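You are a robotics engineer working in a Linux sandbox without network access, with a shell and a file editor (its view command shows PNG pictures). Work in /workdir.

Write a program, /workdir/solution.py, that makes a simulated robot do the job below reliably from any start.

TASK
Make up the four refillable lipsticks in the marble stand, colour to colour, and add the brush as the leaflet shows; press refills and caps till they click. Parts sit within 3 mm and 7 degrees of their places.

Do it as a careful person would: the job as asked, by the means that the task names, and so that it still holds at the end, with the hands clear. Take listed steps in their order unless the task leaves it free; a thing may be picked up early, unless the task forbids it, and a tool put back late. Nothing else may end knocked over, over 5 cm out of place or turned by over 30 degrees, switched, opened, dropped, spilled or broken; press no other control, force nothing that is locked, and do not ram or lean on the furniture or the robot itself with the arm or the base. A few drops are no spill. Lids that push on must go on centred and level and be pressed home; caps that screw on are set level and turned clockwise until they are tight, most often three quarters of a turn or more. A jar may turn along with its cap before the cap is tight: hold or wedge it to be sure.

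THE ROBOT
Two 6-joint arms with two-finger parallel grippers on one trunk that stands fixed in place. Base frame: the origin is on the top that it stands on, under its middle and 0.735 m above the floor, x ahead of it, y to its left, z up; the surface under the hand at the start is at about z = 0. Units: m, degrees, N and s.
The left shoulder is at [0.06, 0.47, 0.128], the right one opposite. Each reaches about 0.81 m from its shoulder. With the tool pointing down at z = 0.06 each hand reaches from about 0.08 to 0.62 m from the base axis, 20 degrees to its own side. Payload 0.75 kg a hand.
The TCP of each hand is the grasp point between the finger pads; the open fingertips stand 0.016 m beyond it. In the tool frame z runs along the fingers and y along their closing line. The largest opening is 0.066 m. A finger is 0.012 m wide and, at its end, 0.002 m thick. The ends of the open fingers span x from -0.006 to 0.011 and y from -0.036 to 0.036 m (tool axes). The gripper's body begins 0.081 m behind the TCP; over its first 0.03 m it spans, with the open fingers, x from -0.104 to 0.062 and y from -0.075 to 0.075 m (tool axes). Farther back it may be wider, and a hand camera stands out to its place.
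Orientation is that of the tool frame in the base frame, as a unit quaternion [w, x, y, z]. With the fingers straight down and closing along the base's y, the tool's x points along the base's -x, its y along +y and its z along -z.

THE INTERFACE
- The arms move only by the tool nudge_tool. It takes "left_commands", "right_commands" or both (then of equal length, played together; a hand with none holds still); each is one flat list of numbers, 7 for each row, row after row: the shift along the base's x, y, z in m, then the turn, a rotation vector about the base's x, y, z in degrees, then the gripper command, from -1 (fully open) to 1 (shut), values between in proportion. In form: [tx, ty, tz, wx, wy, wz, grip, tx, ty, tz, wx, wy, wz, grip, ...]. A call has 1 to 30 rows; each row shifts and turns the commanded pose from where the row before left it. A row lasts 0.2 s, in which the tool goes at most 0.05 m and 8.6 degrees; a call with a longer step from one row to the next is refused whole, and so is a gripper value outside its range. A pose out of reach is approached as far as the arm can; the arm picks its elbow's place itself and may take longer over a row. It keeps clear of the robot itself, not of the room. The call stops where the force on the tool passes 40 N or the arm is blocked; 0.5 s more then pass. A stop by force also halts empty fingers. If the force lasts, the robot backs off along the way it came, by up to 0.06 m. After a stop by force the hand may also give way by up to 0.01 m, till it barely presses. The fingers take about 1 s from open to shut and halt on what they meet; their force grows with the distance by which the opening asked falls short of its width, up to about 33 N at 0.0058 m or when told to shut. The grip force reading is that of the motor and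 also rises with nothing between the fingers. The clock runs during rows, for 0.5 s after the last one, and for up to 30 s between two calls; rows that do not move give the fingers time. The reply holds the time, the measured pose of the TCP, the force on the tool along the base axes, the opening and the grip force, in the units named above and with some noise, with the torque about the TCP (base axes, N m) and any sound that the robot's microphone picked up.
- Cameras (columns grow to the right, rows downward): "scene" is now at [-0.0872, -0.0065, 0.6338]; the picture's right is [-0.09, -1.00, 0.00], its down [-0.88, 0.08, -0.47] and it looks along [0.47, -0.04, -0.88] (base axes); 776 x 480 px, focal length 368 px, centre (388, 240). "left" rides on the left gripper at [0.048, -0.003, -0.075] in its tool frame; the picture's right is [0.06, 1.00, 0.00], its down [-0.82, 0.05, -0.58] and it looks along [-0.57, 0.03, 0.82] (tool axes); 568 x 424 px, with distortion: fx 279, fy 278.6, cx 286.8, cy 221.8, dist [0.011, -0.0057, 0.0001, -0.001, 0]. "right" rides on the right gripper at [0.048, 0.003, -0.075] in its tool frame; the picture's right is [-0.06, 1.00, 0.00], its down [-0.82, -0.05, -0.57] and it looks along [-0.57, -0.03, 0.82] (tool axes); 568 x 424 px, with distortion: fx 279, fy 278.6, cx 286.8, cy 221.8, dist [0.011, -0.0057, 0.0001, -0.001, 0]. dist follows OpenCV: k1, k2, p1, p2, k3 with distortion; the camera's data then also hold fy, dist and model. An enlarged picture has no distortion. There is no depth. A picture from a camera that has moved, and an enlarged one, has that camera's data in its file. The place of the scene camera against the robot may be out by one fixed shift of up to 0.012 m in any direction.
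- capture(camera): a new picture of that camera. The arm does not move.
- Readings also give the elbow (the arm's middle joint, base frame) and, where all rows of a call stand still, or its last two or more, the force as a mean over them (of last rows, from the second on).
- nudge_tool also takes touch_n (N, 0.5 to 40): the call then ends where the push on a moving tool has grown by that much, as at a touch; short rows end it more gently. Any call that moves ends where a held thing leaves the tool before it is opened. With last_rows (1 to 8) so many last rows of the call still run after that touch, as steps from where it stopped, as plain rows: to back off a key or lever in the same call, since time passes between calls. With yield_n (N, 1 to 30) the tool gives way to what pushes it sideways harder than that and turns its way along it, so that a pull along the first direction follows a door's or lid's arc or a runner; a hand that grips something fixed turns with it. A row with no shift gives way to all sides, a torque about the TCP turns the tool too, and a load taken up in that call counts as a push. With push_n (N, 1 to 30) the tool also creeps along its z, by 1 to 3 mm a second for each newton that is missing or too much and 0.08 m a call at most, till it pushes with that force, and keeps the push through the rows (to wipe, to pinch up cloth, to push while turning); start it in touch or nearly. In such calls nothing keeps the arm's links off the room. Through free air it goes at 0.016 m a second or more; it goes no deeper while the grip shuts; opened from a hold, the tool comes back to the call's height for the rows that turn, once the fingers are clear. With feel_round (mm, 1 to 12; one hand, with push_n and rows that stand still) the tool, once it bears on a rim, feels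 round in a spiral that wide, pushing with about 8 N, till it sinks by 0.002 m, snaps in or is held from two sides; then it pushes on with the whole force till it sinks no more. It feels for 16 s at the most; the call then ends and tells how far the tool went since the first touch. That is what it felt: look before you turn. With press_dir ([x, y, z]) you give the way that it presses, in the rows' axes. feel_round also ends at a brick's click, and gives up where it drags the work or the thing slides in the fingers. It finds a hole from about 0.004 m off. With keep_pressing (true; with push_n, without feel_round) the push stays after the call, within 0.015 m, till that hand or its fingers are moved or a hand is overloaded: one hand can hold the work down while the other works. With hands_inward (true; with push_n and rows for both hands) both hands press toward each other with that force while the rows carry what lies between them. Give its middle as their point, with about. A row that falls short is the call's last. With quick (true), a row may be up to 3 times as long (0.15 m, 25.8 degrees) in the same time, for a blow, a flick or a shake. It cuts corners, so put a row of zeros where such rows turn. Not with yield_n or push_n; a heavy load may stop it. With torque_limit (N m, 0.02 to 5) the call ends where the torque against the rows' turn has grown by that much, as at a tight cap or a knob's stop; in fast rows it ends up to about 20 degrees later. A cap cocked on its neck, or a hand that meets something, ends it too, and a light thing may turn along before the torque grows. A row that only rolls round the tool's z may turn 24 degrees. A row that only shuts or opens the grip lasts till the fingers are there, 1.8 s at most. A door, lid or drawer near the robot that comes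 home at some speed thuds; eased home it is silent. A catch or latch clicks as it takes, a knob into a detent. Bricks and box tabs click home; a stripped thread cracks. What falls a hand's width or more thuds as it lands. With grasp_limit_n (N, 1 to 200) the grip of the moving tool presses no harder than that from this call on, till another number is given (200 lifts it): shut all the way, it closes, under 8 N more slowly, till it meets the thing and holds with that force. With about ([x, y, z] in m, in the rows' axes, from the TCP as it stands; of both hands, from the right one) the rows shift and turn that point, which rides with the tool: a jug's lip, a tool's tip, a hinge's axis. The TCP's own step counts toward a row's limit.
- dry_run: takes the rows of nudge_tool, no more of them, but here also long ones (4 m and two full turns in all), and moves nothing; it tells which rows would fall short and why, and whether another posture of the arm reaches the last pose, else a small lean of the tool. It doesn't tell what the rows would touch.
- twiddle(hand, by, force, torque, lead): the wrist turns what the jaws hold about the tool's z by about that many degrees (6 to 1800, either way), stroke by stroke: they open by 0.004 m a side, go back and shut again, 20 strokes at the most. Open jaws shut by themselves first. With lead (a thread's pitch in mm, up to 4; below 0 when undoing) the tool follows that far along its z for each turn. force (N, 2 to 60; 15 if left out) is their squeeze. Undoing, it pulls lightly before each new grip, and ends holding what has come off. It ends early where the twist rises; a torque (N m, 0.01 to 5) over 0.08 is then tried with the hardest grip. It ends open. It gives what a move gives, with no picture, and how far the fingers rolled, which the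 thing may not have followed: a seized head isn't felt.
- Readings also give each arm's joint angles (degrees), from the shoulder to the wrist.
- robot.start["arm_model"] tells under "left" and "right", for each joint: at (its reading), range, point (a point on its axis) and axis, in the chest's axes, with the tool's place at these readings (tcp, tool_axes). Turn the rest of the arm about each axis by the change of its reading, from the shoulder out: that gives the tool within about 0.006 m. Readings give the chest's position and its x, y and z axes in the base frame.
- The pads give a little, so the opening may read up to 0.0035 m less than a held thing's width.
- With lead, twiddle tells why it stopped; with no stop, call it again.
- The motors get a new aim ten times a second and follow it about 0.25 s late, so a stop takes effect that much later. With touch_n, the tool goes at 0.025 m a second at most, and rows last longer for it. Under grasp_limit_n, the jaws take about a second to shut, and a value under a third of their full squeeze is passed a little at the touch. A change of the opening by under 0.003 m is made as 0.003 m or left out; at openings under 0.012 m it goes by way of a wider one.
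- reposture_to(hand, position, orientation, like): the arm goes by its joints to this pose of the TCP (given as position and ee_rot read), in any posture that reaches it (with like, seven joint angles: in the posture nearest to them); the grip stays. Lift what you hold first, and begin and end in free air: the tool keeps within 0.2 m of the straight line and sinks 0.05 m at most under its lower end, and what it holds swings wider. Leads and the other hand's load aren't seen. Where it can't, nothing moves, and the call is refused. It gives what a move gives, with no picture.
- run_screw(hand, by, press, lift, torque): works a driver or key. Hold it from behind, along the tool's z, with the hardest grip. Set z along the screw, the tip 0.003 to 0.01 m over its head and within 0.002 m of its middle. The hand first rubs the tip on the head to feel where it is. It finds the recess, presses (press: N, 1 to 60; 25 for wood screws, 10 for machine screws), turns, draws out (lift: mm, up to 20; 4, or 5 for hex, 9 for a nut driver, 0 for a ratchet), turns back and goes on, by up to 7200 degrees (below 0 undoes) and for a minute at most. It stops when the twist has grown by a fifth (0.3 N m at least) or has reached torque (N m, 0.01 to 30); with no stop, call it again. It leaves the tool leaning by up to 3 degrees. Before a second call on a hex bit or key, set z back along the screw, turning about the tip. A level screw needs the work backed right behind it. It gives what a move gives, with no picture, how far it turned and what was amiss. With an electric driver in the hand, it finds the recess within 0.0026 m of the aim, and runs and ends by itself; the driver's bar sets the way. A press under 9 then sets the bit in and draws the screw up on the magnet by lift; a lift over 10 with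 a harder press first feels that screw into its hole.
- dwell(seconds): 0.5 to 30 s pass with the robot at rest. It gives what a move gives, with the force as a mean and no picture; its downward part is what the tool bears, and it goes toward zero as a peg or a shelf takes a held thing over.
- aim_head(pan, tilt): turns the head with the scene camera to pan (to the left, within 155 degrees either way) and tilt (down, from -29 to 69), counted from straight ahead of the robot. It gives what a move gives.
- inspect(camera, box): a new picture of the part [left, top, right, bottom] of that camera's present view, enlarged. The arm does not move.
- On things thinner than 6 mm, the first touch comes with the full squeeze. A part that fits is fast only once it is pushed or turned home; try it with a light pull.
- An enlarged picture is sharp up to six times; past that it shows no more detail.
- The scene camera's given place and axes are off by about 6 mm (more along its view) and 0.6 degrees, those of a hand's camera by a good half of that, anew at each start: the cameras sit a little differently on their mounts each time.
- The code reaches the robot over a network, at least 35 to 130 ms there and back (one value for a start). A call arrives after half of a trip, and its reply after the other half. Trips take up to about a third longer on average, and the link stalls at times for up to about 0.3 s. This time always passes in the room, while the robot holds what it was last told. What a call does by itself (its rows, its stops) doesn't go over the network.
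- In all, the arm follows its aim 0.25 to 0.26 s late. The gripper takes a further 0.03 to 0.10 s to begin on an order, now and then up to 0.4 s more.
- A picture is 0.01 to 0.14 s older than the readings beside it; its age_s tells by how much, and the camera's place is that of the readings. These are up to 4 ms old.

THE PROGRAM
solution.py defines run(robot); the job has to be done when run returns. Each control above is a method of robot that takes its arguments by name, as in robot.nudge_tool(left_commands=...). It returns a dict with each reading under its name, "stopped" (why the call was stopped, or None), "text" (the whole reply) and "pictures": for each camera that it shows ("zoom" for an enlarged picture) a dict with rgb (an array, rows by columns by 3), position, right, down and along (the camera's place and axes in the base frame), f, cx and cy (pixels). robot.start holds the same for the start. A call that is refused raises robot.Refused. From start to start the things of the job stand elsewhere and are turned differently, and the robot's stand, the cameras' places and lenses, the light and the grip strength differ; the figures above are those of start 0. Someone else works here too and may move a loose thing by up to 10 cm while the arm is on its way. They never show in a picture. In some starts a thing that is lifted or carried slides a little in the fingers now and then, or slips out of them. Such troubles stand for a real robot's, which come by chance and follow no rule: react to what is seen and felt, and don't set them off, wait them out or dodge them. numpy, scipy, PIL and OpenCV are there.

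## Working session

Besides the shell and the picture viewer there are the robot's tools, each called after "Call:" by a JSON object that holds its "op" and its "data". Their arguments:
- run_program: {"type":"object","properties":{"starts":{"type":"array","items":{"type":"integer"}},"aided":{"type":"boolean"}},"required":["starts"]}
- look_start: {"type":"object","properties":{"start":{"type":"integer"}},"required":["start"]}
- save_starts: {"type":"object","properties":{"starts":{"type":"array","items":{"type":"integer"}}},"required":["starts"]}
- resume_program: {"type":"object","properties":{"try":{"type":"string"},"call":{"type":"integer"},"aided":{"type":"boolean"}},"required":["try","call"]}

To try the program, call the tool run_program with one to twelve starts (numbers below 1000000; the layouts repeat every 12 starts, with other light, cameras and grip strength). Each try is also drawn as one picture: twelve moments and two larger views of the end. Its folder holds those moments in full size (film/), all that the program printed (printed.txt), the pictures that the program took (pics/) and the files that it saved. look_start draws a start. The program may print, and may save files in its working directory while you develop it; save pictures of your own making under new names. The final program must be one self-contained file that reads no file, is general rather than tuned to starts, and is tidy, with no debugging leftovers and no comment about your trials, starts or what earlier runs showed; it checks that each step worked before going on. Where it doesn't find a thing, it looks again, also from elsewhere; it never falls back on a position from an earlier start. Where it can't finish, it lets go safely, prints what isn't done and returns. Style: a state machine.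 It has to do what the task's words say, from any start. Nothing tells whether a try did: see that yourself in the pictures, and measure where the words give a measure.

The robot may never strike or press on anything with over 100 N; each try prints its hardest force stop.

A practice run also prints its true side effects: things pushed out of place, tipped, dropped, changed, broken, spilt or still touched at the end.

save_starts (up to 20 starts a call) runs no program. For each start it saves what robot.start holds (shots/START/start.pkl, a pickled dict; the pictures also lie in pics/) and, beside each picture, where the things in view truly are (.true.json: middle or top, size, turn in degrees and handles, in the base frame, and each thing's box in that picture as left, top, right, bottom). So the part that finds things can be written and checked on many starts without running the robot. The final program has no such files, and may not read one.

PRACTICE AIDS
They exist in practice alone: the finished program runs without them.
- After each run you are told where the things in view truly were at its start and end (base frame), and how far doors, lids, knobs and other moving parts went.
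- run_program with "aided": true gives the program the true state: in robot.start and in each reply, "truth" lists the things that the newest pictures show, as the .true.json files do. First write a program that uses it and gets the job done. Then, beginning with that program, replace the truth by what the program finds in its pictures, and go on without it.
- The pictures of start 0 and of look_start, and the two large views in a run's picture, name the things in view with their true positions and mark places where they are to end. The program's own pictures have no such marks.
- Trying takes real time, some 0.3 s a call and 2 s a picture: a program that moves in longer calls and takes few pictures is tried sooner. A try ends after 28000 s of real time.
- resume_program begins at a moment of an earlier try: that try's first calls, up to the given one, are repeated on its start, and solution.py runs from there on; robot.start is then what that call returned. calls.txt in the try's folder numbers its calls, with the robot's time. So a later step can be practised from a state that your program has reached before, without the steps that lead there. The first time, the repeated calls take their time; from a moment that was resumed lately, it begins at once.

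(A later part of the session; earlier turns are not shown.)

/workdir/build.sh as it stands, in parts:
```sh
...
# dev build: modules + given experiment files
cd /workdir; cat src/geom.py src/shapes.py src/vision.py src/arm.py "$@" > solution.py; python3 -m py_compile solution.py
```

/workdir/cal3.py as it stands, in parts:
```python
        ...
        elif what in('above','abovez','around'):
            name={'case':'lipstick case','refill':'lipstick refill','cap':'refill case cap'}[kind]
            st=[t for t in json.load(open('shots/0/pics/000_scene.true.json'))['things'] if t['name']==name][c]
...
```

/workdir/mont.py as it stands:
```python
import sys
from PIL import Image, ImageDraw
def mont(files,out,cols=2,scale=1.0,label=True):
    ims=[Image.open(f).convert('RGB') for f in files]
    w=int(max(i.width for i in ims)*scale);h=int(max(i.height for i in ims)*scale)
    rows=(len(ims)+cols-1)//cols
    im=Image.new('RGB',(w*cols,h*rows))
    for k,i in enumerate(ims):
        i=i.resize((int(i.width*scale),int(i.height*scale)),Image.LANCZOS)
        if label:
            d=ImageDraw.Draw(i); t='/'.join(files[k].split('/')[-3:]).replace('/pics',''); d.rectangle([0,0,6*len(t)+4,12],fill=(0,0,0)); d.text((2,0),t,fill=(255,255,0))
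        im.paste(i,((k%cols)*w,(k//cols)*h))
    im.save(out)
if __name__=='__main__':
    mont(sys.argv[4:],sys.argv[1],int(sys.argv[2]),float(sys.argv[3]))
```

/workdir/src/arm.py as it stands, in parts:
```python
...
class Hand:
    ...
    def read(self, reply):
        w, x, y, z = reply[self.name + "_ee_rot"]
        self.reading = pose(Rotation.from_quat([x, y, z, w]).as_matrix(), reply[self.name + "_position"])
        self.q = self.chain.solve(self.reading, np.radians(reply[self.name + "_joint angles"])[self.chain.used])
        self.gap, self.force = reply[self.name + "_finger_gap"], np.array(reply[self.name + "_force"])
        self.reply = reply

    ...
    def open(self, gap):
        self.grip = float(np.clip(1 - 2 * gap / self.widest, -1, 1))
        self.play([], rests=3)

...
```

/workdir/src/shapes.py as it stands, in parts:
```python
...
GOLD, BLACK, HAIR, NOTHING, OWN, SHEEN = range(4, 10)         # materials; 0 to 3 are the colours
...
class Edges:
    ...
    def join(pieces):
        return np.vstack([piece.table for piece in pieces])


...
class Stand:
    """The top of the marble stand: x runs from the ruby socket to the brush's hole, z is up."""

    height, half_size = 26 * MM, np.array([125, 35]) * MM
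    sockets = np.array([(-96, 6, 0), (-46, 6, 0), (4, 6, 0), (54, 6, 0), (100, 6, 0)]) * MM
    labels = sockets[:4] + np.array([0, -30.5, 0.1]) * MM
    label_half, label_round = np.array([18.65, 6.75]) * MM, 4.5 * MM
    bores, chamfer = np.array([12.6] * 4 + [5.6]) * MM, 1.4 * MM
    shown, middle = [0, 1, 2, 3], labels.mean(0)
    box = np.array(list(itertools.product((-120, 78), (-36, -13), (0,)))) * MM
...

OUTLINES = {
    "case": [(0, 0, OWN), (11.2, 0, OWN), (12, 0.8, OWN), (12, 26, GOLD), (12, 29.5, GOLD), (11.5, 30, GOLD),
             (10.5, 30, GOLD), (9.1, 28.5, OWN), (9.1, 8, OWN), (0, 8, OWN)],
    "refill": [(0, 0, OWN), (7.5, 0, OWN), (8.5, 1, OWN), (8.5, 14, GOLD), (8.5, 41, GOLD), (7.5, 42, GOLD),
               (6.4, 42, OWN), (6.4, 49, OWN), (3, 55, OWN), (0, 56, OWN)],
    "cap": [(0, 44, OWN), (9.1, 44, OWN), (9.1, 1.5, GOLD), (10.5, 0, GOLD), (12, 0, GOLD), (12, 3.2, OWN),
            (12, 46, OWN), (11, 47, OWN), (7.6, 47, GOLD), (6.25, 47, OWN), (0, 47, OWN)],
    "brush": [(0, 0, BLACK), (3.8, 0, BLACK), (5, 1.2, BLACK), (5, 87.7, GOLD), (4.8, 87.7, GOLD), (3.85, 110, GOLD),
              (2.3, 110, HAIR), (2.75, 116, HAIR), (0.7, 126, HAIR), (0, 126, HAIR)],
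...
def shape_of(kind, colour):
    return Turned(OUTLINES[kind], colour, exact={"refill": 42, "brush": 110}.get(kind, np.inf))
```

View /workdir/v/a.png

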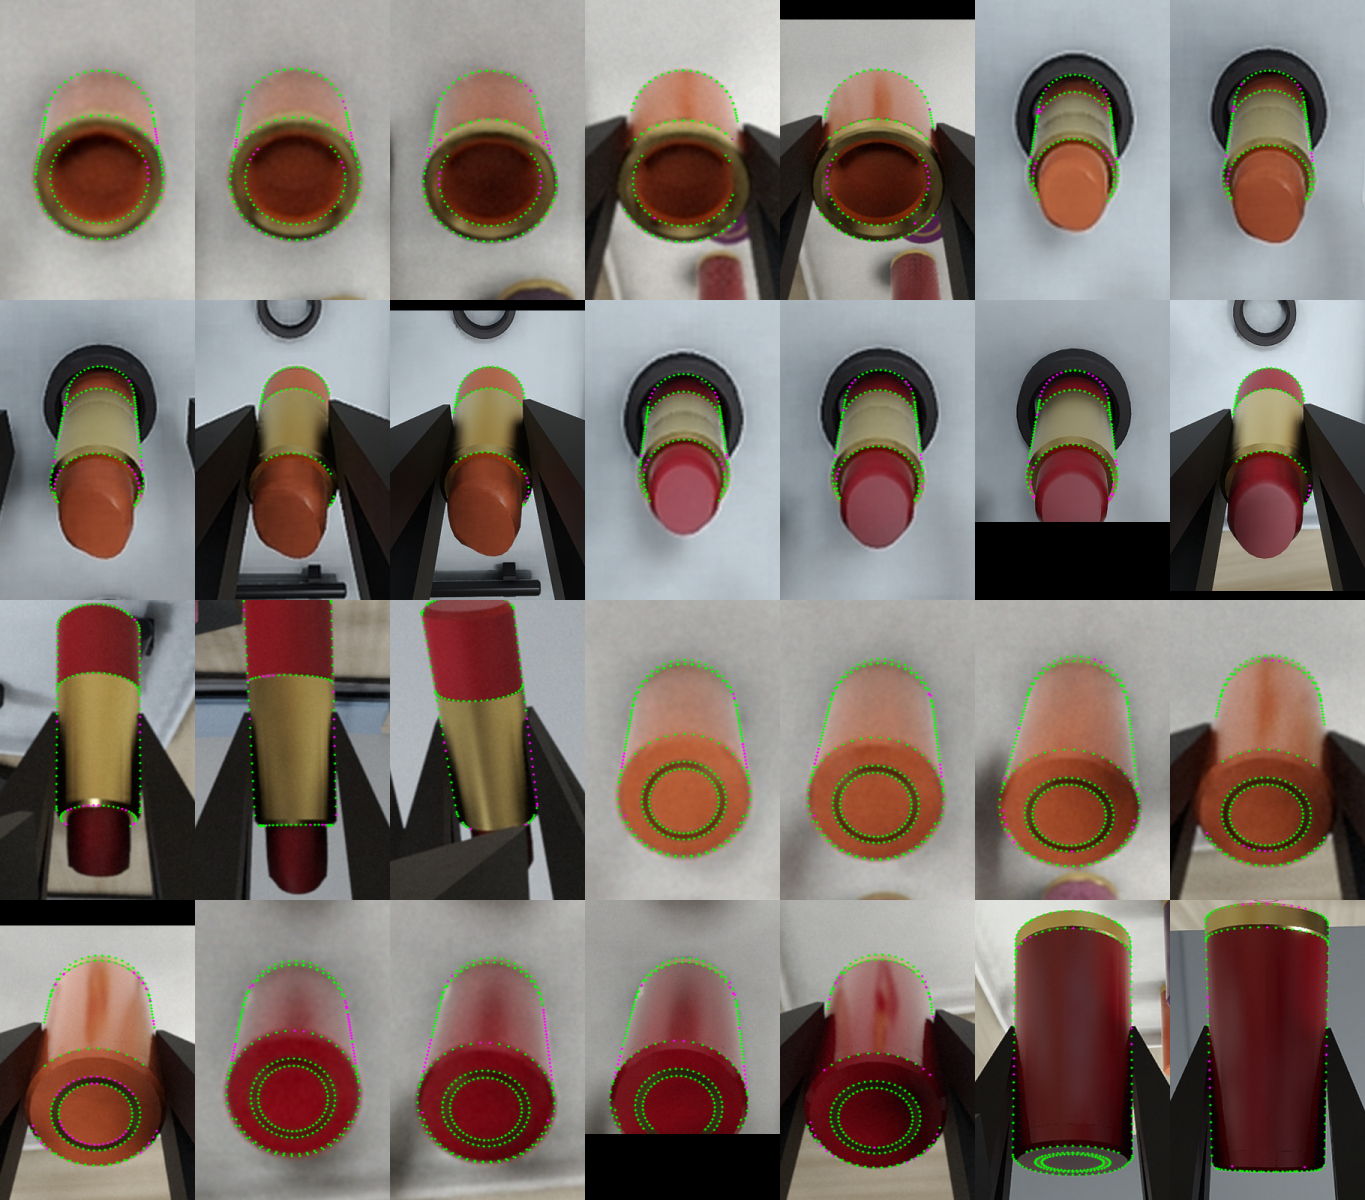

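```bash
cd /workdir && python3 - <<'E'
s=open('src/shapes.py').read()
a=s.index("OUTLINES = {");b=s.index('    "brush"')
s=s[:a]+'''OUTLINES = {
    "case": [(0, 0, OWN), (11.6, 0, OWN), (12, 0.4, OWN), (12, 26.4, GOLD), (12, 30, GOLD), (10.7, 30, GOLD),
             (9.35, 28.5, OWN), (9.1, 28, OWN), (9.1, 14, OWN), (0, 14, OWN)],
    "refill": [(0, 0, OWN), (7.3, 0, OWN), (8.5, 1.2, OWN), (8.5, 15.4, GOLD), (8.5, 40.6, GOLD), (7.55, 42.4, OWN),
               (6.4, 42.4, OWN), (6.4, 49, OWN), (3, 55, OWN), (0, 56, OWN)],
    "cap": [(0, 44, OWN), (9, 44, OWN), (9, 1.4, GOLD), (10.5, 0, GOLD), (11.6, 0, GOLD), (12, 0.4, GOLD),
            (12, 3.9, OWN), (12, 46.1, OWN), (11.1, 47, OWN), (7.55, 47.2, GOLD), (6.25, 47.2, OWN), (0, 47.2, OWN)],
'''+s[b:]
s=s.replace('{"refill": 42, "brush": 110}','{"refill": 42.5, "brush": 110}')
open('src/shapes.py','w').write(s)
import json,pickle
for k in range(12):
    T=[]
    for c in('scene','left','right'):
        T+=json.load(open(f'shots/{k}/pics/000_{c}.true.json'))['things']
    d={}
    for t in T:
        if 'lipstick' in t['name'] or 'cap' in t['name']:continue
        d[t['name']]=t
    print(k,' | '.join('%s %s %s %d'%(n[:12],t['centre'][:2],t['size'] if k==0 or n not in('marble stand','case tray','refill tray','short lip brush') else '',t['yaw']) for n,t in sorted(d.items())))
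E
python3 mont.py v/a.png 3 0.8 shots/{0,1,2,3,4,5,6,7,8}/pics/000_scene.png
```

```text
0 case tray [0.15, 0.246] [0.2, 0.27, 0.016] -88 | marble stand [0.15, -0.011] [0.25, 0.07, 0.026] -98 | refill leafl [0.523, 0.021] [0.42, 0.193, 0.265] -94 | short lip br [0.225, -0.282] [0.01, 0.01, 0.126] -10
1 case tray [0.156, 0.244]  -87 | marble stand [0.143, -0.025]  -112 | refill leafl [0.493, -0.083] [0.42, 0.193, 0.265] -85 | short lip br [0.245, -0.285]  -4
2 case tray [0.112, 0.222]  -90 | marble stand [0.158, -0.024]  -105 | refill leafl [0.395, -0.034] [0.42, 0.193, 0.265] -86 | short lip br [0.168, -0.276]  0
3 marble stand [0.131, -0.011]  -87 | refill leafl [0.467, -0.127] [0.42, 0.193, 0.265] -94 | refill tray [0.112, -0.26]  -98 | short lip br [0.2, -0.271]  -8
4 case tray [0.125, 0.223]  -86 | marble stand [0.103, -0.028]  -89 | refill leafl [0.436, 0.028] [0.42, 0.193, 0.265] -99 | short lip br [0.193, -0.279]  -4
5 case tray [0.176, 0.218]  -91 | marble stand [0.163, -0.031]  -76 | refill leafl [0.455, 0.007] [0.42, 0.193, 0.265] -89 | short lip br [0.23, -0.276]  0
6 marble stand [0.161, -0.024]  -102 | refill leafl [0.429, 0.018] [0.42, 0.193, 0.265] -104 | refill tray [0.126, -0.277]  -93 | short lip br [0.215, -0.281]  -3
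7 marble stand [0.15, -0.023]  -117 | refill leafl [0.456, 0.022] [0.42, 0.193, 0.265] -87 | refill tray [0.15, -0.271]  -93 | short lip br [0.239, -0.274]  -3
8 marble stand [0.168, -0.028]  -104 | refill leafl [0.456, -0.031] [0.42, 0.193, 0.265] -108 | refill tray [0.124, -0.271]  -89 | short lip br [0.213, -0.269]  1
9 case tray [0.114, 0.234]  -86 | marble stand [0.13, -0.029]  -80 | refill leafl [0.442, -0.077] [0.42, 0.193, 0.265] -81 | short lip br [0.182, -0.273]  -3
10 marble stand [0.119, -0.029]  -85 | refill leafl [0.392, -0.031] [0.42, 0.193, 0.265] -102 | refill tray [0.083, -0.269]  -88 | short lip br [0.172, -0.264]  2
11 marble stand [0.139, -0.016]  -74 | refill leafl [0.402, -0.092] [0.42, 0.193, 0.265] -86 | refill tray [0.111, -0.271]  -98 | short lip br [0.199, -0.283]  -8
```

View /workdir/v/a.png

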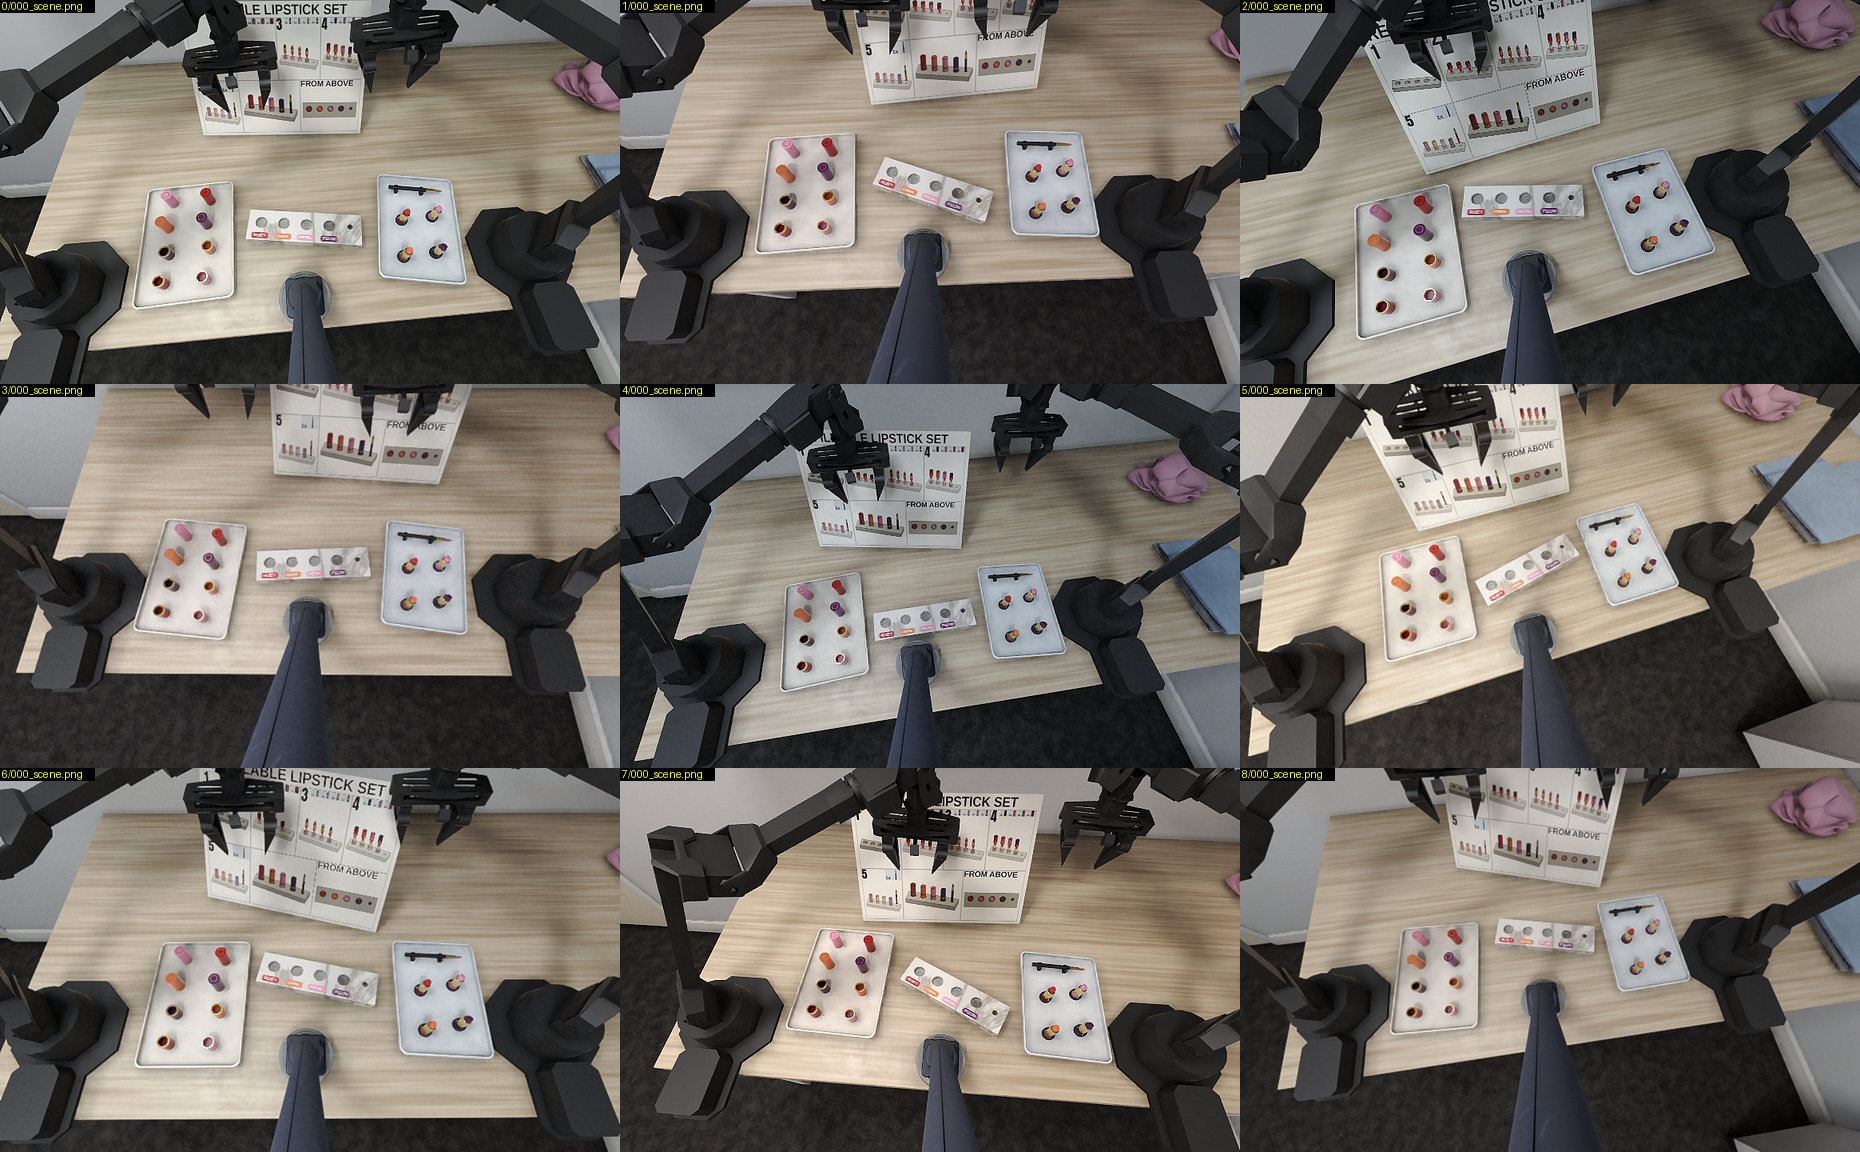

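```bash
cd /workdir && ls && cat build.sh && cat src/geom.py && cat src/shapes.py
```

```text
__pycache__
an1.py
an2.py
an3.py
an4.py
an5.py
an6.py
an7.py
an8.py
an9.py
base0.py
build.sh
cal1.py
cal2.py
cal3.py
dev.py
e.py
hid.pkl
kin0.py
mont.py
pics
plot.py
runs
shots
solution.py
src
standfits.pkl
start0
t.py
v
vis0.py
#!/bin/bash
# dev build: modules + given experiment files
cd /workdir; cat src/geom.py src/shapes.py src/vision.py src/arm.py "$@" > solution.py; python3 -m py_compile solution.py
import itertools

import cv2
import numpy as np
from scipy.ndimage import gaussian_filter1d, maximum_filter
from scipy.optimize import least_squares
from scipy.spatial.transform import Rotation

MM = 0.001
DEG = np.pi / 180
X, Y, Z = np.eye(3)


# ---------------------------------------------------------------- geometry

def unit(v):
    v = np.asarray(v, float)
    return v / np.maximum(np.linalg.norm(v, axis=-1, keepdims=True), 1e-12)


def norm(v):
    return float(np.linalg.norm(v))


def rot(vector):
    return Rotation.from_rotvec(vector).as_matrix()


def rotvec(R):
    return Rotation.from_matrix(R).as_rotvec()


def angle(a, b):
    return float(np.arccos(np.clip(unit(a) @ unit(b), -1, 1)))


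def swing(a, b):
    """The least rotation that takes direction a to direction b."""
    axis = np.cross(a, b)
    if norm(axis) < 1e-9:
        axis = np.cross(a, X if abs(unit(a)[0]) < 0.9 else Y)
    return rot(unit(axis) * angle(a, b))


def pose(R, p):
    T = np.eye(4)
    T[:3, :3], T[:3, 3] = R, p
    return T


def shift(p):
    return pose(np.eye(3), p)


def inv(T):
    return pose(T[:3, :3].T, -T[:3, :3].T @ T[:3, 3])


def apply(T, points):
    return np.asarray(points) @ T[:3, :3].T + T[:3, 3]


def nudged(T, step, pivot):
    """T shifted by step[:3] and turned by step[3:] about the pivot."""
    R = rot(step[3:])
    return pose(R, pivot + step[:3] - R @ pivot) @ T


def twist(goal, now):
    """Shift and rotation vector that take pose now to pose goal."""
    return np.r_[goal[:3, 3] - now[:3, 3], rotvec(goal[:3, :3] @ now[:3, :3].T)]


def heading(v):
    return float(np.arctan2(v[1], v[0]))


def wrap(a):
    return (a + np.pi) % (2 * np.pi) - np.pi


# ---------------------------------------------------------------- what the things look like

COLOURS = ("ruby", "coral", "petal", "plum")
GOLD, BLACK, HAIR, NOTHING, OWN, SHEEN = range(4, 10)         # materials; 0 to 3 are the colours
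TINTS = unit([(160, 35, 45), (200, 95, 55), (195, 105, 155), (75, 30, 75), (170, 145, 70), (1, 1, 1),
              (160, 115, 70), (1, 1, 1)])


class Edges:
    """Points on edges with their tangents, and what changes across each: the tint, and the brightness,
    either in a known sense (light) or in any sense (contrast)."""

    def __init__(self, points, tangents, tint=(0, 0, 0), light=0, contrast=0):
        count = len(points)
        self.table = np.c_[points, np.broadcast_to(tangents, (count, 3)), np.broadcast_to(tint, (count, 3)),
                           np.broadcast_to(light, count), np.broadcast_to(contrast, count)]

    @staticmethod
    def join(pieces):
        return np.vstack([piece.table for piece in pieces])


class Turned:
    """A round part. Its outline is given as (radius, height, material of the next stretch), in mm from its foot;
    edges above the height 'exact' are not the same all round and are left out."""

    def __init__(self, outline, colour=None, exact=np.inf):
        table = np.array(outline, float)
        self.r, self.z, self.exact = table[:, 0] * MM, table[:, 1] * MM, exact * MM
        self.material = np.array([colour if m == OWN else m for m in table[:-1, 2]] + [NOTHING], int)
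        self.shown = sorted(set(self.material) - {HAIR, NOTHING})
        self.radius, self.length = self.r.max(), self.z.max()
        self.inward = np.r_[np.diff(self.z) < 0, False]
        self.lacquered = (self.material < GOLD) & (self.r > 10 * MM)
        self.middle = self.length / 2 * Z
        self.box = np.array(list(itertools.product(*[(-self.radius, self.radius)] * 2, (0, self.length))))

    def cast(self, eye, rays):
        """Where each ray from the eye meets the part (all in the part's frame): the depth, the outline's stretch
        (-1 for none) and how squarely the ray falls on it."""
        d = rays.reshape(-1, 1, 3)
        r0, z0, dr, dz = self.r[:-1], self.z[:-1], np.diff(self.r), np.diff(self.z)
        dz = np.where(np.abs(dz) < 2e-6, 2e-6, dz)
        slope = dr / dz
        at_eye, rate = r0 + slope * (eye[2] - z0), slope * d[..., 2]
        a = d[..., 0] ** 2 + d[..., 1] ** 2 - rate ** 2
        b = d[..., 0] * eye[0] + d[..., 1] * eye[1] - rate * at_eye
        root = b * b - a * (eye[0] ** 2 + eye[1] ** 2 - at_eye ** 2)
        depth = np.full(a.shape, np.inf)
        for sign in (-1, 1):
            t = (-b + sign * np.sqrt(np.maximum(root, 0))) / np.where(a == 0, 1e-12, a)
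            along = (eye[2] + t * d[..., 2] - z0) / dz
            depth = np.where((root >= 0) & (t > 0) & (along >= 0) & (along <= 1), np.minimum(t, depth), depth)
        first, depth, d = depth.argmin(1), depth.min(1), d[:, 0]
        out = unit(eye[:2] + np.minimum(depth, 1e3)[:, None] * d[:, :2])
        square = np.abs((unit(np.c_[out * dz[first, None], -dr[first]]) * unit(d)).sum(1))
        return [v.reshape(rays.shape[:-1]) for v in (depth, np.where(np.isfinite(depth), first, -1), square)]

    def paint(self, eye, rays):
        """The material that each ray sees. Lacquer seen at a glancing angle shows a sheen instead of its colour."""
        _, stretch, square = self.cast(eye, rays)
        return np.where(self.lacquered[stretch] & (square < 0.5), SHEEN, self.material[stretch])

    def lines(self, eye):
        """Points and tangents on the part's circles and on its flanks as seen from the eye."""
        facing, reach = heading(eye), np.hypot(eye[0], eye[1])
        turn = facing + np.arange(48) * np.pi / 24
        out, side = np.c_[np.cos(turn), np.sin(turn), 0 * turn], np.c_[-np.sin(turn), np.cos(turn), 0 * turn]
        points = [(r * out + z * Z)[::1 if r > 6 * MM else 2] for r, z in zip(self.r, self.z) if r > MM]
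        tangents = [side[::48 // len(circle)] for circle in points]
        for r0, r1, z0, z1 in zip(self.r, self.r[1:], self.z, self.z[1:]):
            if z1 - z0 > 2.5 * MM:
                slope = (r1 - r0) / (z1 - z0)
                spread = np.arccos(np.clip((r0 + slope * (eye[2] - z0)) / max(reach, 1e-6), -1, 1))
                share = np.linspace(0, 1, int((z1 - z0) / (1.8 * MM)) + 3)[1:-1, None]
                for a in (facing - spread, facing + spread):
                    out = np.array([np.cos(a), np.sin(a), 0])
                    run = (r1 - r0) * out + (z1 - z0) * Z
                    points.append(r0 * out + z0 * Z + share * run)
                    tangents.append(np.tile(unit(run), (len(share), 1)))
        return np.vstack(points), np.vstack(tangents)

    def edges(self, eye):
        points, tangents = self.lines(eye)
        rays = points - eye
        across = unit(np.cross(rays, tangents)) * 0.04 * MM
        depth, stretch, square = self.cast(eye, np.array([rays - across, rays + across]))
        (a, b), sheen = self.material[stretch], self.lacquered[stretch] & (square < 0.5)
        crease = (a == b) & (np.abs(square[0] - square[1]) > 0.25) & (sheen[0] != sheen[1])
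        mirrored = (self.inward[stretch] & (self.material[stretch] == GOLD) & (square < 0.4)).any(0)
        unhidden = depth.max(0) > 1 - 0.4 * MM / np.linalg.norm(rays, axis=1)
        a, b = np.where(crease & sheen, NOTHING, [a, b])
        outline, dark = (a == NOTHING) | (b == NOTHING), (a == BLACK) * 1.0 - (b == BLACK)
        tint = unit(TINTS[b] - TINTS[a]) * np.where(outline, 0.5, 0.8)[:, None]
        table = Edges(points, tangents, tint, dark, np.where(outline, 0.6, 0.3) * (dark == 0)).table
        self.seen = (a != b) & unhidden & ~mirrored & (points[:, 2] <= self.exact)  #DEV
        return table[(a != b) & unhidden & ~mirrored & (points[:, 2] <= self.exact)]


class Stand:
    """The top of the marble stand: x runs from the ruby socket to the brush's hole, z is up."""

    height, half_size = 26 * MM, np.array([125, 35]) * MM
    sockets = np.array([(-96, 6, 0), (-46, 6, 0), (4, 6, 0), (54, 6, 0), (100, 6, 0)]) * MM
    labels = sockets[:4] + np.array([0, -30.5, 0.1]) * MM
    label_half, label_round = np.array([18.65, 6.75]) * MM, 4.5 * MM
    bores, chamfer = np.array([12.6] * 4 + [5.6]) * MM, 1.4 * MM
    shown, middle = [0, 1, 2, 3], labels.mean(0)
    box = np.array(list(itertools.product((-120, 78), (-36, -13), (0,)))) * MM

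    def paint(self, eye, rays):
        depth = -eye[2] / np.minimum(rays[..., 2], -1e-6)
        spot = eye[:2] + depth[..., None] * rays[..., :2]
        material = np.full(depth.shape, NOTHING)
        for colour, label in enumerate(self.labels):
            beyond = np.maximum(np.abs(spot - label[:2]) - self.label_half + self.label_round, 0)
            material[np.linalg.norm(beyond, axis=-1) < self.label_round] = colour
        return material

    def edges(self, eye):
        pieces = []
        (a, b), r = self.label_half - self.label_round, self.label_round
        along = np.linspace(-a, a, 12)[:, None] * X - (b + r) * Y
        turn = np.array([-65, -40, -15, 0, 0, 15, 40, 65]) * DEG
        corner = np.c_[a + r * np.cos(turn), np.repeat([-b, b], 4) + r * np.sin(turn), 0 * turn]
        for label, tint in zip(self.labels, TINTS):
            for k in (1, -1):
                pieces.append(Edges(label + k * along, -k * X, -unit(TINTS[NOTHING] - tint), -0.3))
                pieces.append(Edges(label + k * corner, k * np.c_[np.sin(turn), -np.cos(turn), 0 * turn],
                                    -unit(TINTS[NOTHING] - tint), -0.3))
        turn = np.arange(24) * np.pi / 12
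        out, side = np.c_[np.cos(turn), np.sin(turn), 0 * turn], np.c_[-np.sin(turn), np.cos(turn), 0 * turn]
        for socket, bore in zip(self.sockets, self.bores):
            pieces.append(Edges(socket + (bore + self.chamfer) * out, side, light=1))
            pieces.append(Edges(socket + bore * out - self.chamfer * Z, side, light=1))
        wood = unit(TINTS[GOLD] - TINTS[NOTHING])
        for k in (1, -1):
            for normal, run, (reach, half) in ((Y, -X, self.half_size[::-1]), (X, Y, self.half_size)):
                if k * normal @ eye < reach:
                    spots = np.arange(4 * MM - half, half - 3 * MM, 4 * MM)[:, None] * run + k * reach * normal
                    pieces.append(Edges(spots, k * run, wood, -0.5))
        return Edges.join(pieces)


class Fingers:
    """The outlines of the two fingertips in the tool's frame, at a given opening."""

    middle = np.array([3.5, 0, 16]) * MM

    def __init__(self, gap):
        self.gap = gap

    def edges(self, eye=None):
        front, back = np.array([8.5, -0.1, 16]) * MM, np.array([-1.5, -0.1, 16]) * MM
        outer, inner = np.array([0.192, 0.46, -1]), np.array([-0.36, 0.101, -1])
        share = np.linspace(0.05, 1, 16)[:, None]
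        points = np.vstack([front + 1.63 * MM * Y + 26 * MM * share * outer,
                            front + share[1:-1] * (back - front), back + 36 * MM * share * inner])
        tangents = np.repeat([-unit(outer), -X, unit(inner)], (16, 14, 16), axis=0)
        return Edges.join(Edges((points + self.gap / 2 * Y) * [1, k, 1], k * tangents * [1, k, 1], light=1)
                          for k in (1, -1))


OUTLINES = {
    "case": [(0, 0, OWN), (11.6, 0, OWN), (12, 0.4, OWN), (12, 26.4, GOLD), (12, 30, GOLD), (10.7, 30, GOLD),
             (9.35, 28.5, OWN), (9.1, 28, OWN), (9.1, 14, OWN), (0, 14, OWN)],
    "refill": [(0, 0, OWN), (7.3, 0, OWN), (8.5, 1.2, OWN), (8.5, 15.4, GOLD), (8.5, 40.6, GOLD), (7.55, 42.4, OWN),
               (6.4, 42.4, OWN), (6.4, 49, OWN), (3, 55, OWN), (0, 56, OWN)],
    "cap": [(0, 44, OWN), (9, 44, OWN), (9, 1.4, GOLD), (10.5, 0, GOLD), (11.6, 0, GOLD), (12, 0.4, GOLD),
            (12, 3.9, OWN), (12, 46.1, OWN), (11.1, 47, OWN), (7.55, 47.2, GOLD), (6.25, 47.2, OWN), (0, 47.2, OWN)],
    "brush": [(0, 0, BLACK), (3.8, 0, BLACK), (5, 1.2, BLACK), (5, 87.7, GOLD), (4.8, 87.7, GOLD), (3.85, 110, GOLD),
              (2.3, 110, HAIR), (2.75, 116, HAIR), (0.7, 126, HAIR), (0, 126, HAIR)],
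}
STAND = Stand()


def shape_of(kind, colour):
    return Turned(OUTLINES[kind], colour, exact={"refill": 42.5, "brush": 110}.get(kind, np.inf))
```

```bash
cd /workdir && cat src/vision.py
```

```text
# ---------------------------------------------------------------- pictures

def ramp(x, middle, width):
    return np.clip((x - middle) / width + 0.5, 0, 1)


def band(x, low, high, width):
    return ramp(x, low, width) * ramp(-x, -high, width)


def tint_of(rgb):
    return 300 * rgb / (np.linalg.norm(rgb, axis=-1, keepdims=True) + 30)


def likeness(table, change, tint):
    """How much changes of colour and of tint (point, place, channel) look like each point's expected edge."""
    return (np.einsum("nmc,nc->nm", tint, table[:, 6:9]) + table[:, 9:10] * change.sum(2) / np.sqrt(3)
            + table[:, 10:11] * np.linalg.norm(change, axis=2))


class View:
    """One picture with its lens. Poses handed to it are in the camera's frame."""

    def __init__(self, picture):
        self.rgb = picture["rgb"]
        self.size = np.array(self.rgb.shape[1::-1])
        self.image = cv2.GaussianBlur(self.rgb.astype(np.float32), (0, 0), 0.7)
        self.f, self.centre = picture["f"], np.array([picture["cx"], picture["cy"]]) - 0.5
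        axes = np.array([picture[k] for k in ("right", "down", "along")]).T
        self.given = pose(Rotation.from_matrix(axes).as_matrix(), picture["position"])
        hue, vivid, value = cv2.split(cv2.cvtColor(self.image / 255, cv2.COLOR_RGB2HSV))
        hue = (hue + 180) % 360 - 180
        lit = ramp(value, 0.07, 0.06)
        self.maps = [band(hue, -19, 7, 8) * ramp(vivid, 0.3, 0.15) * lit,
                     band(hue, 7, 29, 6) * ramp(vivid, 0.38, 0.12) * lit,
                     band(hue, -45, -17, 8) * ramp(vivid, 0.2, 0.12) * ramp(value, 0.25, 0.15),
                     band(hue, -100, -38, 8) * ramp(vivid, 0.2, 0.15) * lit * ramp(-value, -0.65, 0.2),
                     band(hue, 34, 62, 6) * ramp(vivid, 0.42, 0.12) * lit,
                     ramp(-value, -0.24, 0.1)]

    def project(self, points):
        points = np.asarray(points)
        return points[..., :2] / np.maximum(points[..., 2:], 5 * MM) * self.f + self.centre

    def rays(self, pixels):
        flat = (np.asarray(pixels, float) - self.centre) / self.f
        return np.concatenate([flat, np.ones_like(flat[..., :1])], -1)

    def holds(self, pixels, margin=4):
        return ((pixels > margin) & (pixels < self.size - 1 - margin)).all(-1)

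    def normals(self, points, tangents):
        pixels = self.project(points)
        run = unit(self.project(points + 1e-5 * tangents) - pixels)
        return pixels, run[:, ::-1] * [-1, 1]

    def edge_strength(self, pixels, normals, table, steps):
        """How much each edge point's profile along its normal looks like the expected edge, step by step."""
        line = pixels[:, None] + steps[:, None] * normals[:, None]
        aside = normals[:, None, ::-1] * [-1.3, 1.3]
        profile = sum(cv2.remap(self.image, np.float32(line + k * aside), None, cv2.INTER_LINEAR,
                                borderMode=cv2.BORDER_REPLICATE) for k in (-1, 0, 1)) / 3
        return likeness(table, *(2 * gaussian_filter1d(p, 1.4, axis=1, order=1) for p in (profile, tint_of(profile))))

    def find_edges(self, pixels, normals, table, reach):
        """Offsets along the normals, and strengths, of the three likeliest edges near each point."""
        steps = np.arange(-reach - 3, reach + 3.01, 0.5)
        strength = self.edge_strength(pixels, normals, table, steps)
        before, here, after = strength[:, :-2], strength[:, 1:-1], strength[:, 2:]
        peaks = here * ((here > before) & (here >= after) & (here > 1) & (np.abs(steps[1:-1]) <= reach))
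        best = np.argsort(-peaks, axis=1)[:, :3]
        before, here, after, peaks = (np.take_along_axis(a, best, 1) for a in (before, here, after, peaks))
        return steps[1:-1][best] + 0.25 * (before - after) / np.minimum(before - 2 * here + after, -1e-3), peaks

    def paint(self, shape, T, pixels):
        back = inv(T)
        return shape.paint(back[:3, 3], self.rays(pixels) @ back[:3, :3].T)

    def match(self, shape, T, radius):
        """Slide the shape's colours over the picture by up to radius (m). Returns their best overlap and that pose."""
        middle = apply(T, shape.middle)
        if middle[2] < 20 * MM:
            return 0.0, T
        per_mm = self.f * MM / middle[2]
        step = max(1, round(0.9 * per_mm))
        rim, reach = int(np.ceil(2.5 * per_mm / step)), int(np.ceil(radius / MM * per_mm / step))
        corners, cells = self.project(apply(T, shape.box)) / step, self.size // step
        low = np.maximum(corners.min(0).astype(int) - rim, -reach)
        high = np.minimum(corners.max(0).astype(int) + rim + 2, cells + reach)
        if (high - low).min() < 3:
            return 0.0, T
        grid = np.stack(np.meshgrid(*map(np.arange, low, high)), -1)
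        painted = self.paint(shape, T, (grid + 0.5) * step - 0.5)
        around = cv2.dilate(np.float32(painted != NOTHING), np.ones((2 * rim + 1, 2 * rim + 1))) * (painted != SHEEN)
        start, stop = np.clip(low - reach, 0, cells), np.clip(high + reach, 0, cells)
        if (stop - start).min() < 1:
            return 0.0, T
        pad = list(zip(start - low + reach, high + reach - stop))[::-1]
        overlap, total, weights = 0, 1e-3, [np.float32(painted == m) for m in shape.shown]
        for material, wanted in zip(shape.shown, weights):
            cut = self.maps[material][start[1] * step:stop[1] * step, start[0] * step:stop[0] * step]
            seen = np.pad(cv2.resize(cut, tuple(stop - start), interpolation=cv2.INTER_AREA), pad)
            share = 1 / np.sqrt(wanted.sum() + 0.05 * around.sum() + 1)
            overlap += 2 * share * cv2.matchTemplate(seen, wanted, cv2.TM_CCORR)
            total += share * (cv2.matchTemplate(seen, around, cv2.TM_CCORR) + wanted.sum())
        _, score, _, best = cv2.minMaxLoc(overlap / total)
        return score, shift(np.r_[(np.array(best) - reach) * step * middle[2] / self.f, 0]) @ T

    def search(self, shape, guesses, radius):
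        """The best match over several guesses at the pose."""
        _, T = max((self.match(shape, T, radius) for T in guesses), key=lambda found: found[0])
        return self.match(shape, T, min(radius, 5 * MM))

    def snap(self, shape, T, across, along, usable=None):
        """Try all shifts up to these distances across and along the line of sight; the three that fit the edges best."""
        table, middle = shape.edges(inv(T)[:3, 3]), apply(T, shape.middle)
        table = table[slice(None) if usable is None else usable(apply(T, table[:, :3]))]
        points = apply(T, table[:, :3])
        if len(points) < 20 or middle[2] < 20 * MM:
            return [T]
        normals = self.normals(points, table[:, 3:6] @ T[:3, :3].T)[1][:, None]
        cell = max(0.6 * MM, 1.2 * middle[2] / self.f)
        blur = 0.6 * cell * self.f / middle[2]
        grid = np.array(np.meshgrid(*(np.arange(-round(r / d), round(r / d) + 1) * d for r, d in
                                      ((across, cell), (across, cell), (along, 4 * cell))), indexing="ij"))
        shifts = grid.reshape(3, -1).T @ np.array([X, Y, unit(middle)])
        pixels, image = self.project(points[:, None] + shifts), cv2.GaussianBlur(self.image, (0, 0), blur)
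        a, b = ([cv2.remap(layer, np.float32(pixels + k * blur * normals), None, cv2.INTER_LINEAR,
                           borderMode=cv2.BORDER_REPLICATE) for layer in (image, tint_of(image))] for k in (-1, 1))
        strength = likeness(table, b[0] - a[0], b[1] - a[1])
        score = (strength / (np.abs(strength) + 25)).sum(0).reshape(grid.shape[1:])
        peaks = (score * (score == maximum_filter(score, 3))).ravel()
        return [shift(shifts[k]) @ T for k in np.argsort(-peaks)[:3]]

    def locate(self, shape, T, across, along, trust, prior=None, usable=None):
        """The shape's exact pose near T, and the share of its edges that are seen there."""
        scale, prior = self.f * MM / max(apply(T, shape.middle)[2], 30 * MM), T if prior is None else prior
        reaches = np.array([1.2, 0.8, 0.5, 0.25]) * scale + 2
        return max((self.fit(shape, start, reaches, trust, prior, usable)
                    for start in self.snap(shape, T, across, along, usable)), key=lambda found: found[1])

    def fit(self, shape, T, reaches, trust, prior=None, usable=None):
        """Draw the shape's edges onto those of the picture, looking less far (reaches, pixels) in each round.

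        trust (6 x 6) holds the pose to the prior, as a shift of the shape's middle and a turn about it;
        usable(points) tells which edge points are not hidden. Returns the pose and the share of edges that fit."""
        prior, share = T if prior is None else prior, 0.0
        for reach in reaches:
            table = shape.edges(inv(T)[:3, 3])
            points, pivot = apply(T, table[:, :3]), apply(T, shape.middle)
            pixels, normals = self.normals(points, table[:, 3:6] @ T[:3, :3].T)
            use = self.holds(pixels) & (points[:, 2] > 20 * MM) & (True if usable is None else usable(points))
            if use.sum() < 20:
                return T, 0.0
            table, points, pixels, normals = table[use], points[use], pixels[use], normals[use]
            offsets, strength = self.find_edges(pixels, normals, table, reach)
            pull = np.c_[normals, -(normals * (pixels - self.centre)).sum(1) / self.f] * self.f / points[:, 2:]
            J = np.c_[pull, np.cross(points - pivot, pull)]
            merit = strength / (strength + 5) * np.sqrt(strength / (strength.max(1, keepdims=True) + 1e-6))
            drift = np.r_[pivot - apply(prior, shape.middle), twist(T, prior)[3:]]
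            step = np.zeros(6)
            for spread in np.geomspace(0.6 * reach, max(0.55, 0.15 * reach), 7):
                likely = merit * np.exp(-0.5 * ((offsets - (J @ step)[:, None]) / spread) ** 2)
                likely /= likely.sum(1, keepdims=True) + 0.15
                weight = 0.25 / spread ** 2
                step = np.linalg.solve(weight * (J.T * likely.sum(1)) @ J + trust,
                                       weight * J.T @ (likely * offsets).sum(1) - trust @ drift)
            T, share = nudged(T, step, pivot), float(np.mean(likely.sum(1) > 0.4))
            self.trace = pixels + normals * (J @ step)[:, None], likely.sum(1)  #DEV
        return T, share


def trust(position, turn, frame=np.eye(3)):
    """Weights for a pose known to within these shifts (mm) and turns (degrees) along the frame's axes."""
    weights = np.zeros((6, 6))
    weights[:3, :3] = frame / (np.ones(3) * position * MM) ** 2 @ frame.T
    weights[3:, 3:] = frame / (np.ones(3) * turn * DEG) ** 2 @ frame.T
    return weights


def find_fingers(view, tool, gap):
    """The tool's pose in its camera's frame, from the fingertips in the picture."""
    fingers = Fingers(gap)
    table = fingers.edges()
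    bright = cv2.GaussianBlur(np.log(view.image.mean(2) + 15), (0, 0), 2)
    shifts = np.array(list(itertools.product(np.arange(-12, 12.1, 0.8), np.arange(-12, 12.1, 0.8),
                                             np.arange(-14, 14.1, 2)))) * MM
    points = apply(tool, table[::2, :3])
    normals = view.normals(points, table[::2, 3:6] @ tool[:3, :3].T)[1]
    pixels = np.float32(view.project(points + shifts[:, None]))
    outside, inside = (cv2.remap(bright, pixels + np.float32(k * normals), None, cv2.INTER_LINEAR,
                                 borderMode=cv2.BORDER_REPLICATE) for k in (4, -4))
    start = shift(shifts[np.clip(outside - inside, -0.6, 0.6).sum(1).argmax()]) @ tool
    return view.fit(fingers, start, (7, 4, 2.5), trust(10, 0.3), prior=tool)


def find_stand(view, T, radius, usable=None, turn=5):
    """The stand near pose T, which is good to about radius (m) and turn (degrees)."""
    middle = apply(T, STAND.middle)
    spins = np.arange(-2, 3) * turn * 0.7 * DEG if radius > 6 * MM else [0]
    depths = np.arange(-2, 3) * radius * 0.25 if radius > 6 * MM else [0]
    score, start = view.search(STAND, [nudged(T, np.r_[depth * unit(middle), spin * T[:3, 2]], middle)
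                                       for spin in spins for depth in depths], radius)
    scale = view.f * MM / max(apply(start, STAND.middle)[2], 50 * MM)
    found, share = view.fit(STAND, start, (2.5 * scale + 2, 1.5 * scale + 2, 4, 2.5, 2), trust(30, turn), usable=usable)
    return found, share * (score > 0.3)
```

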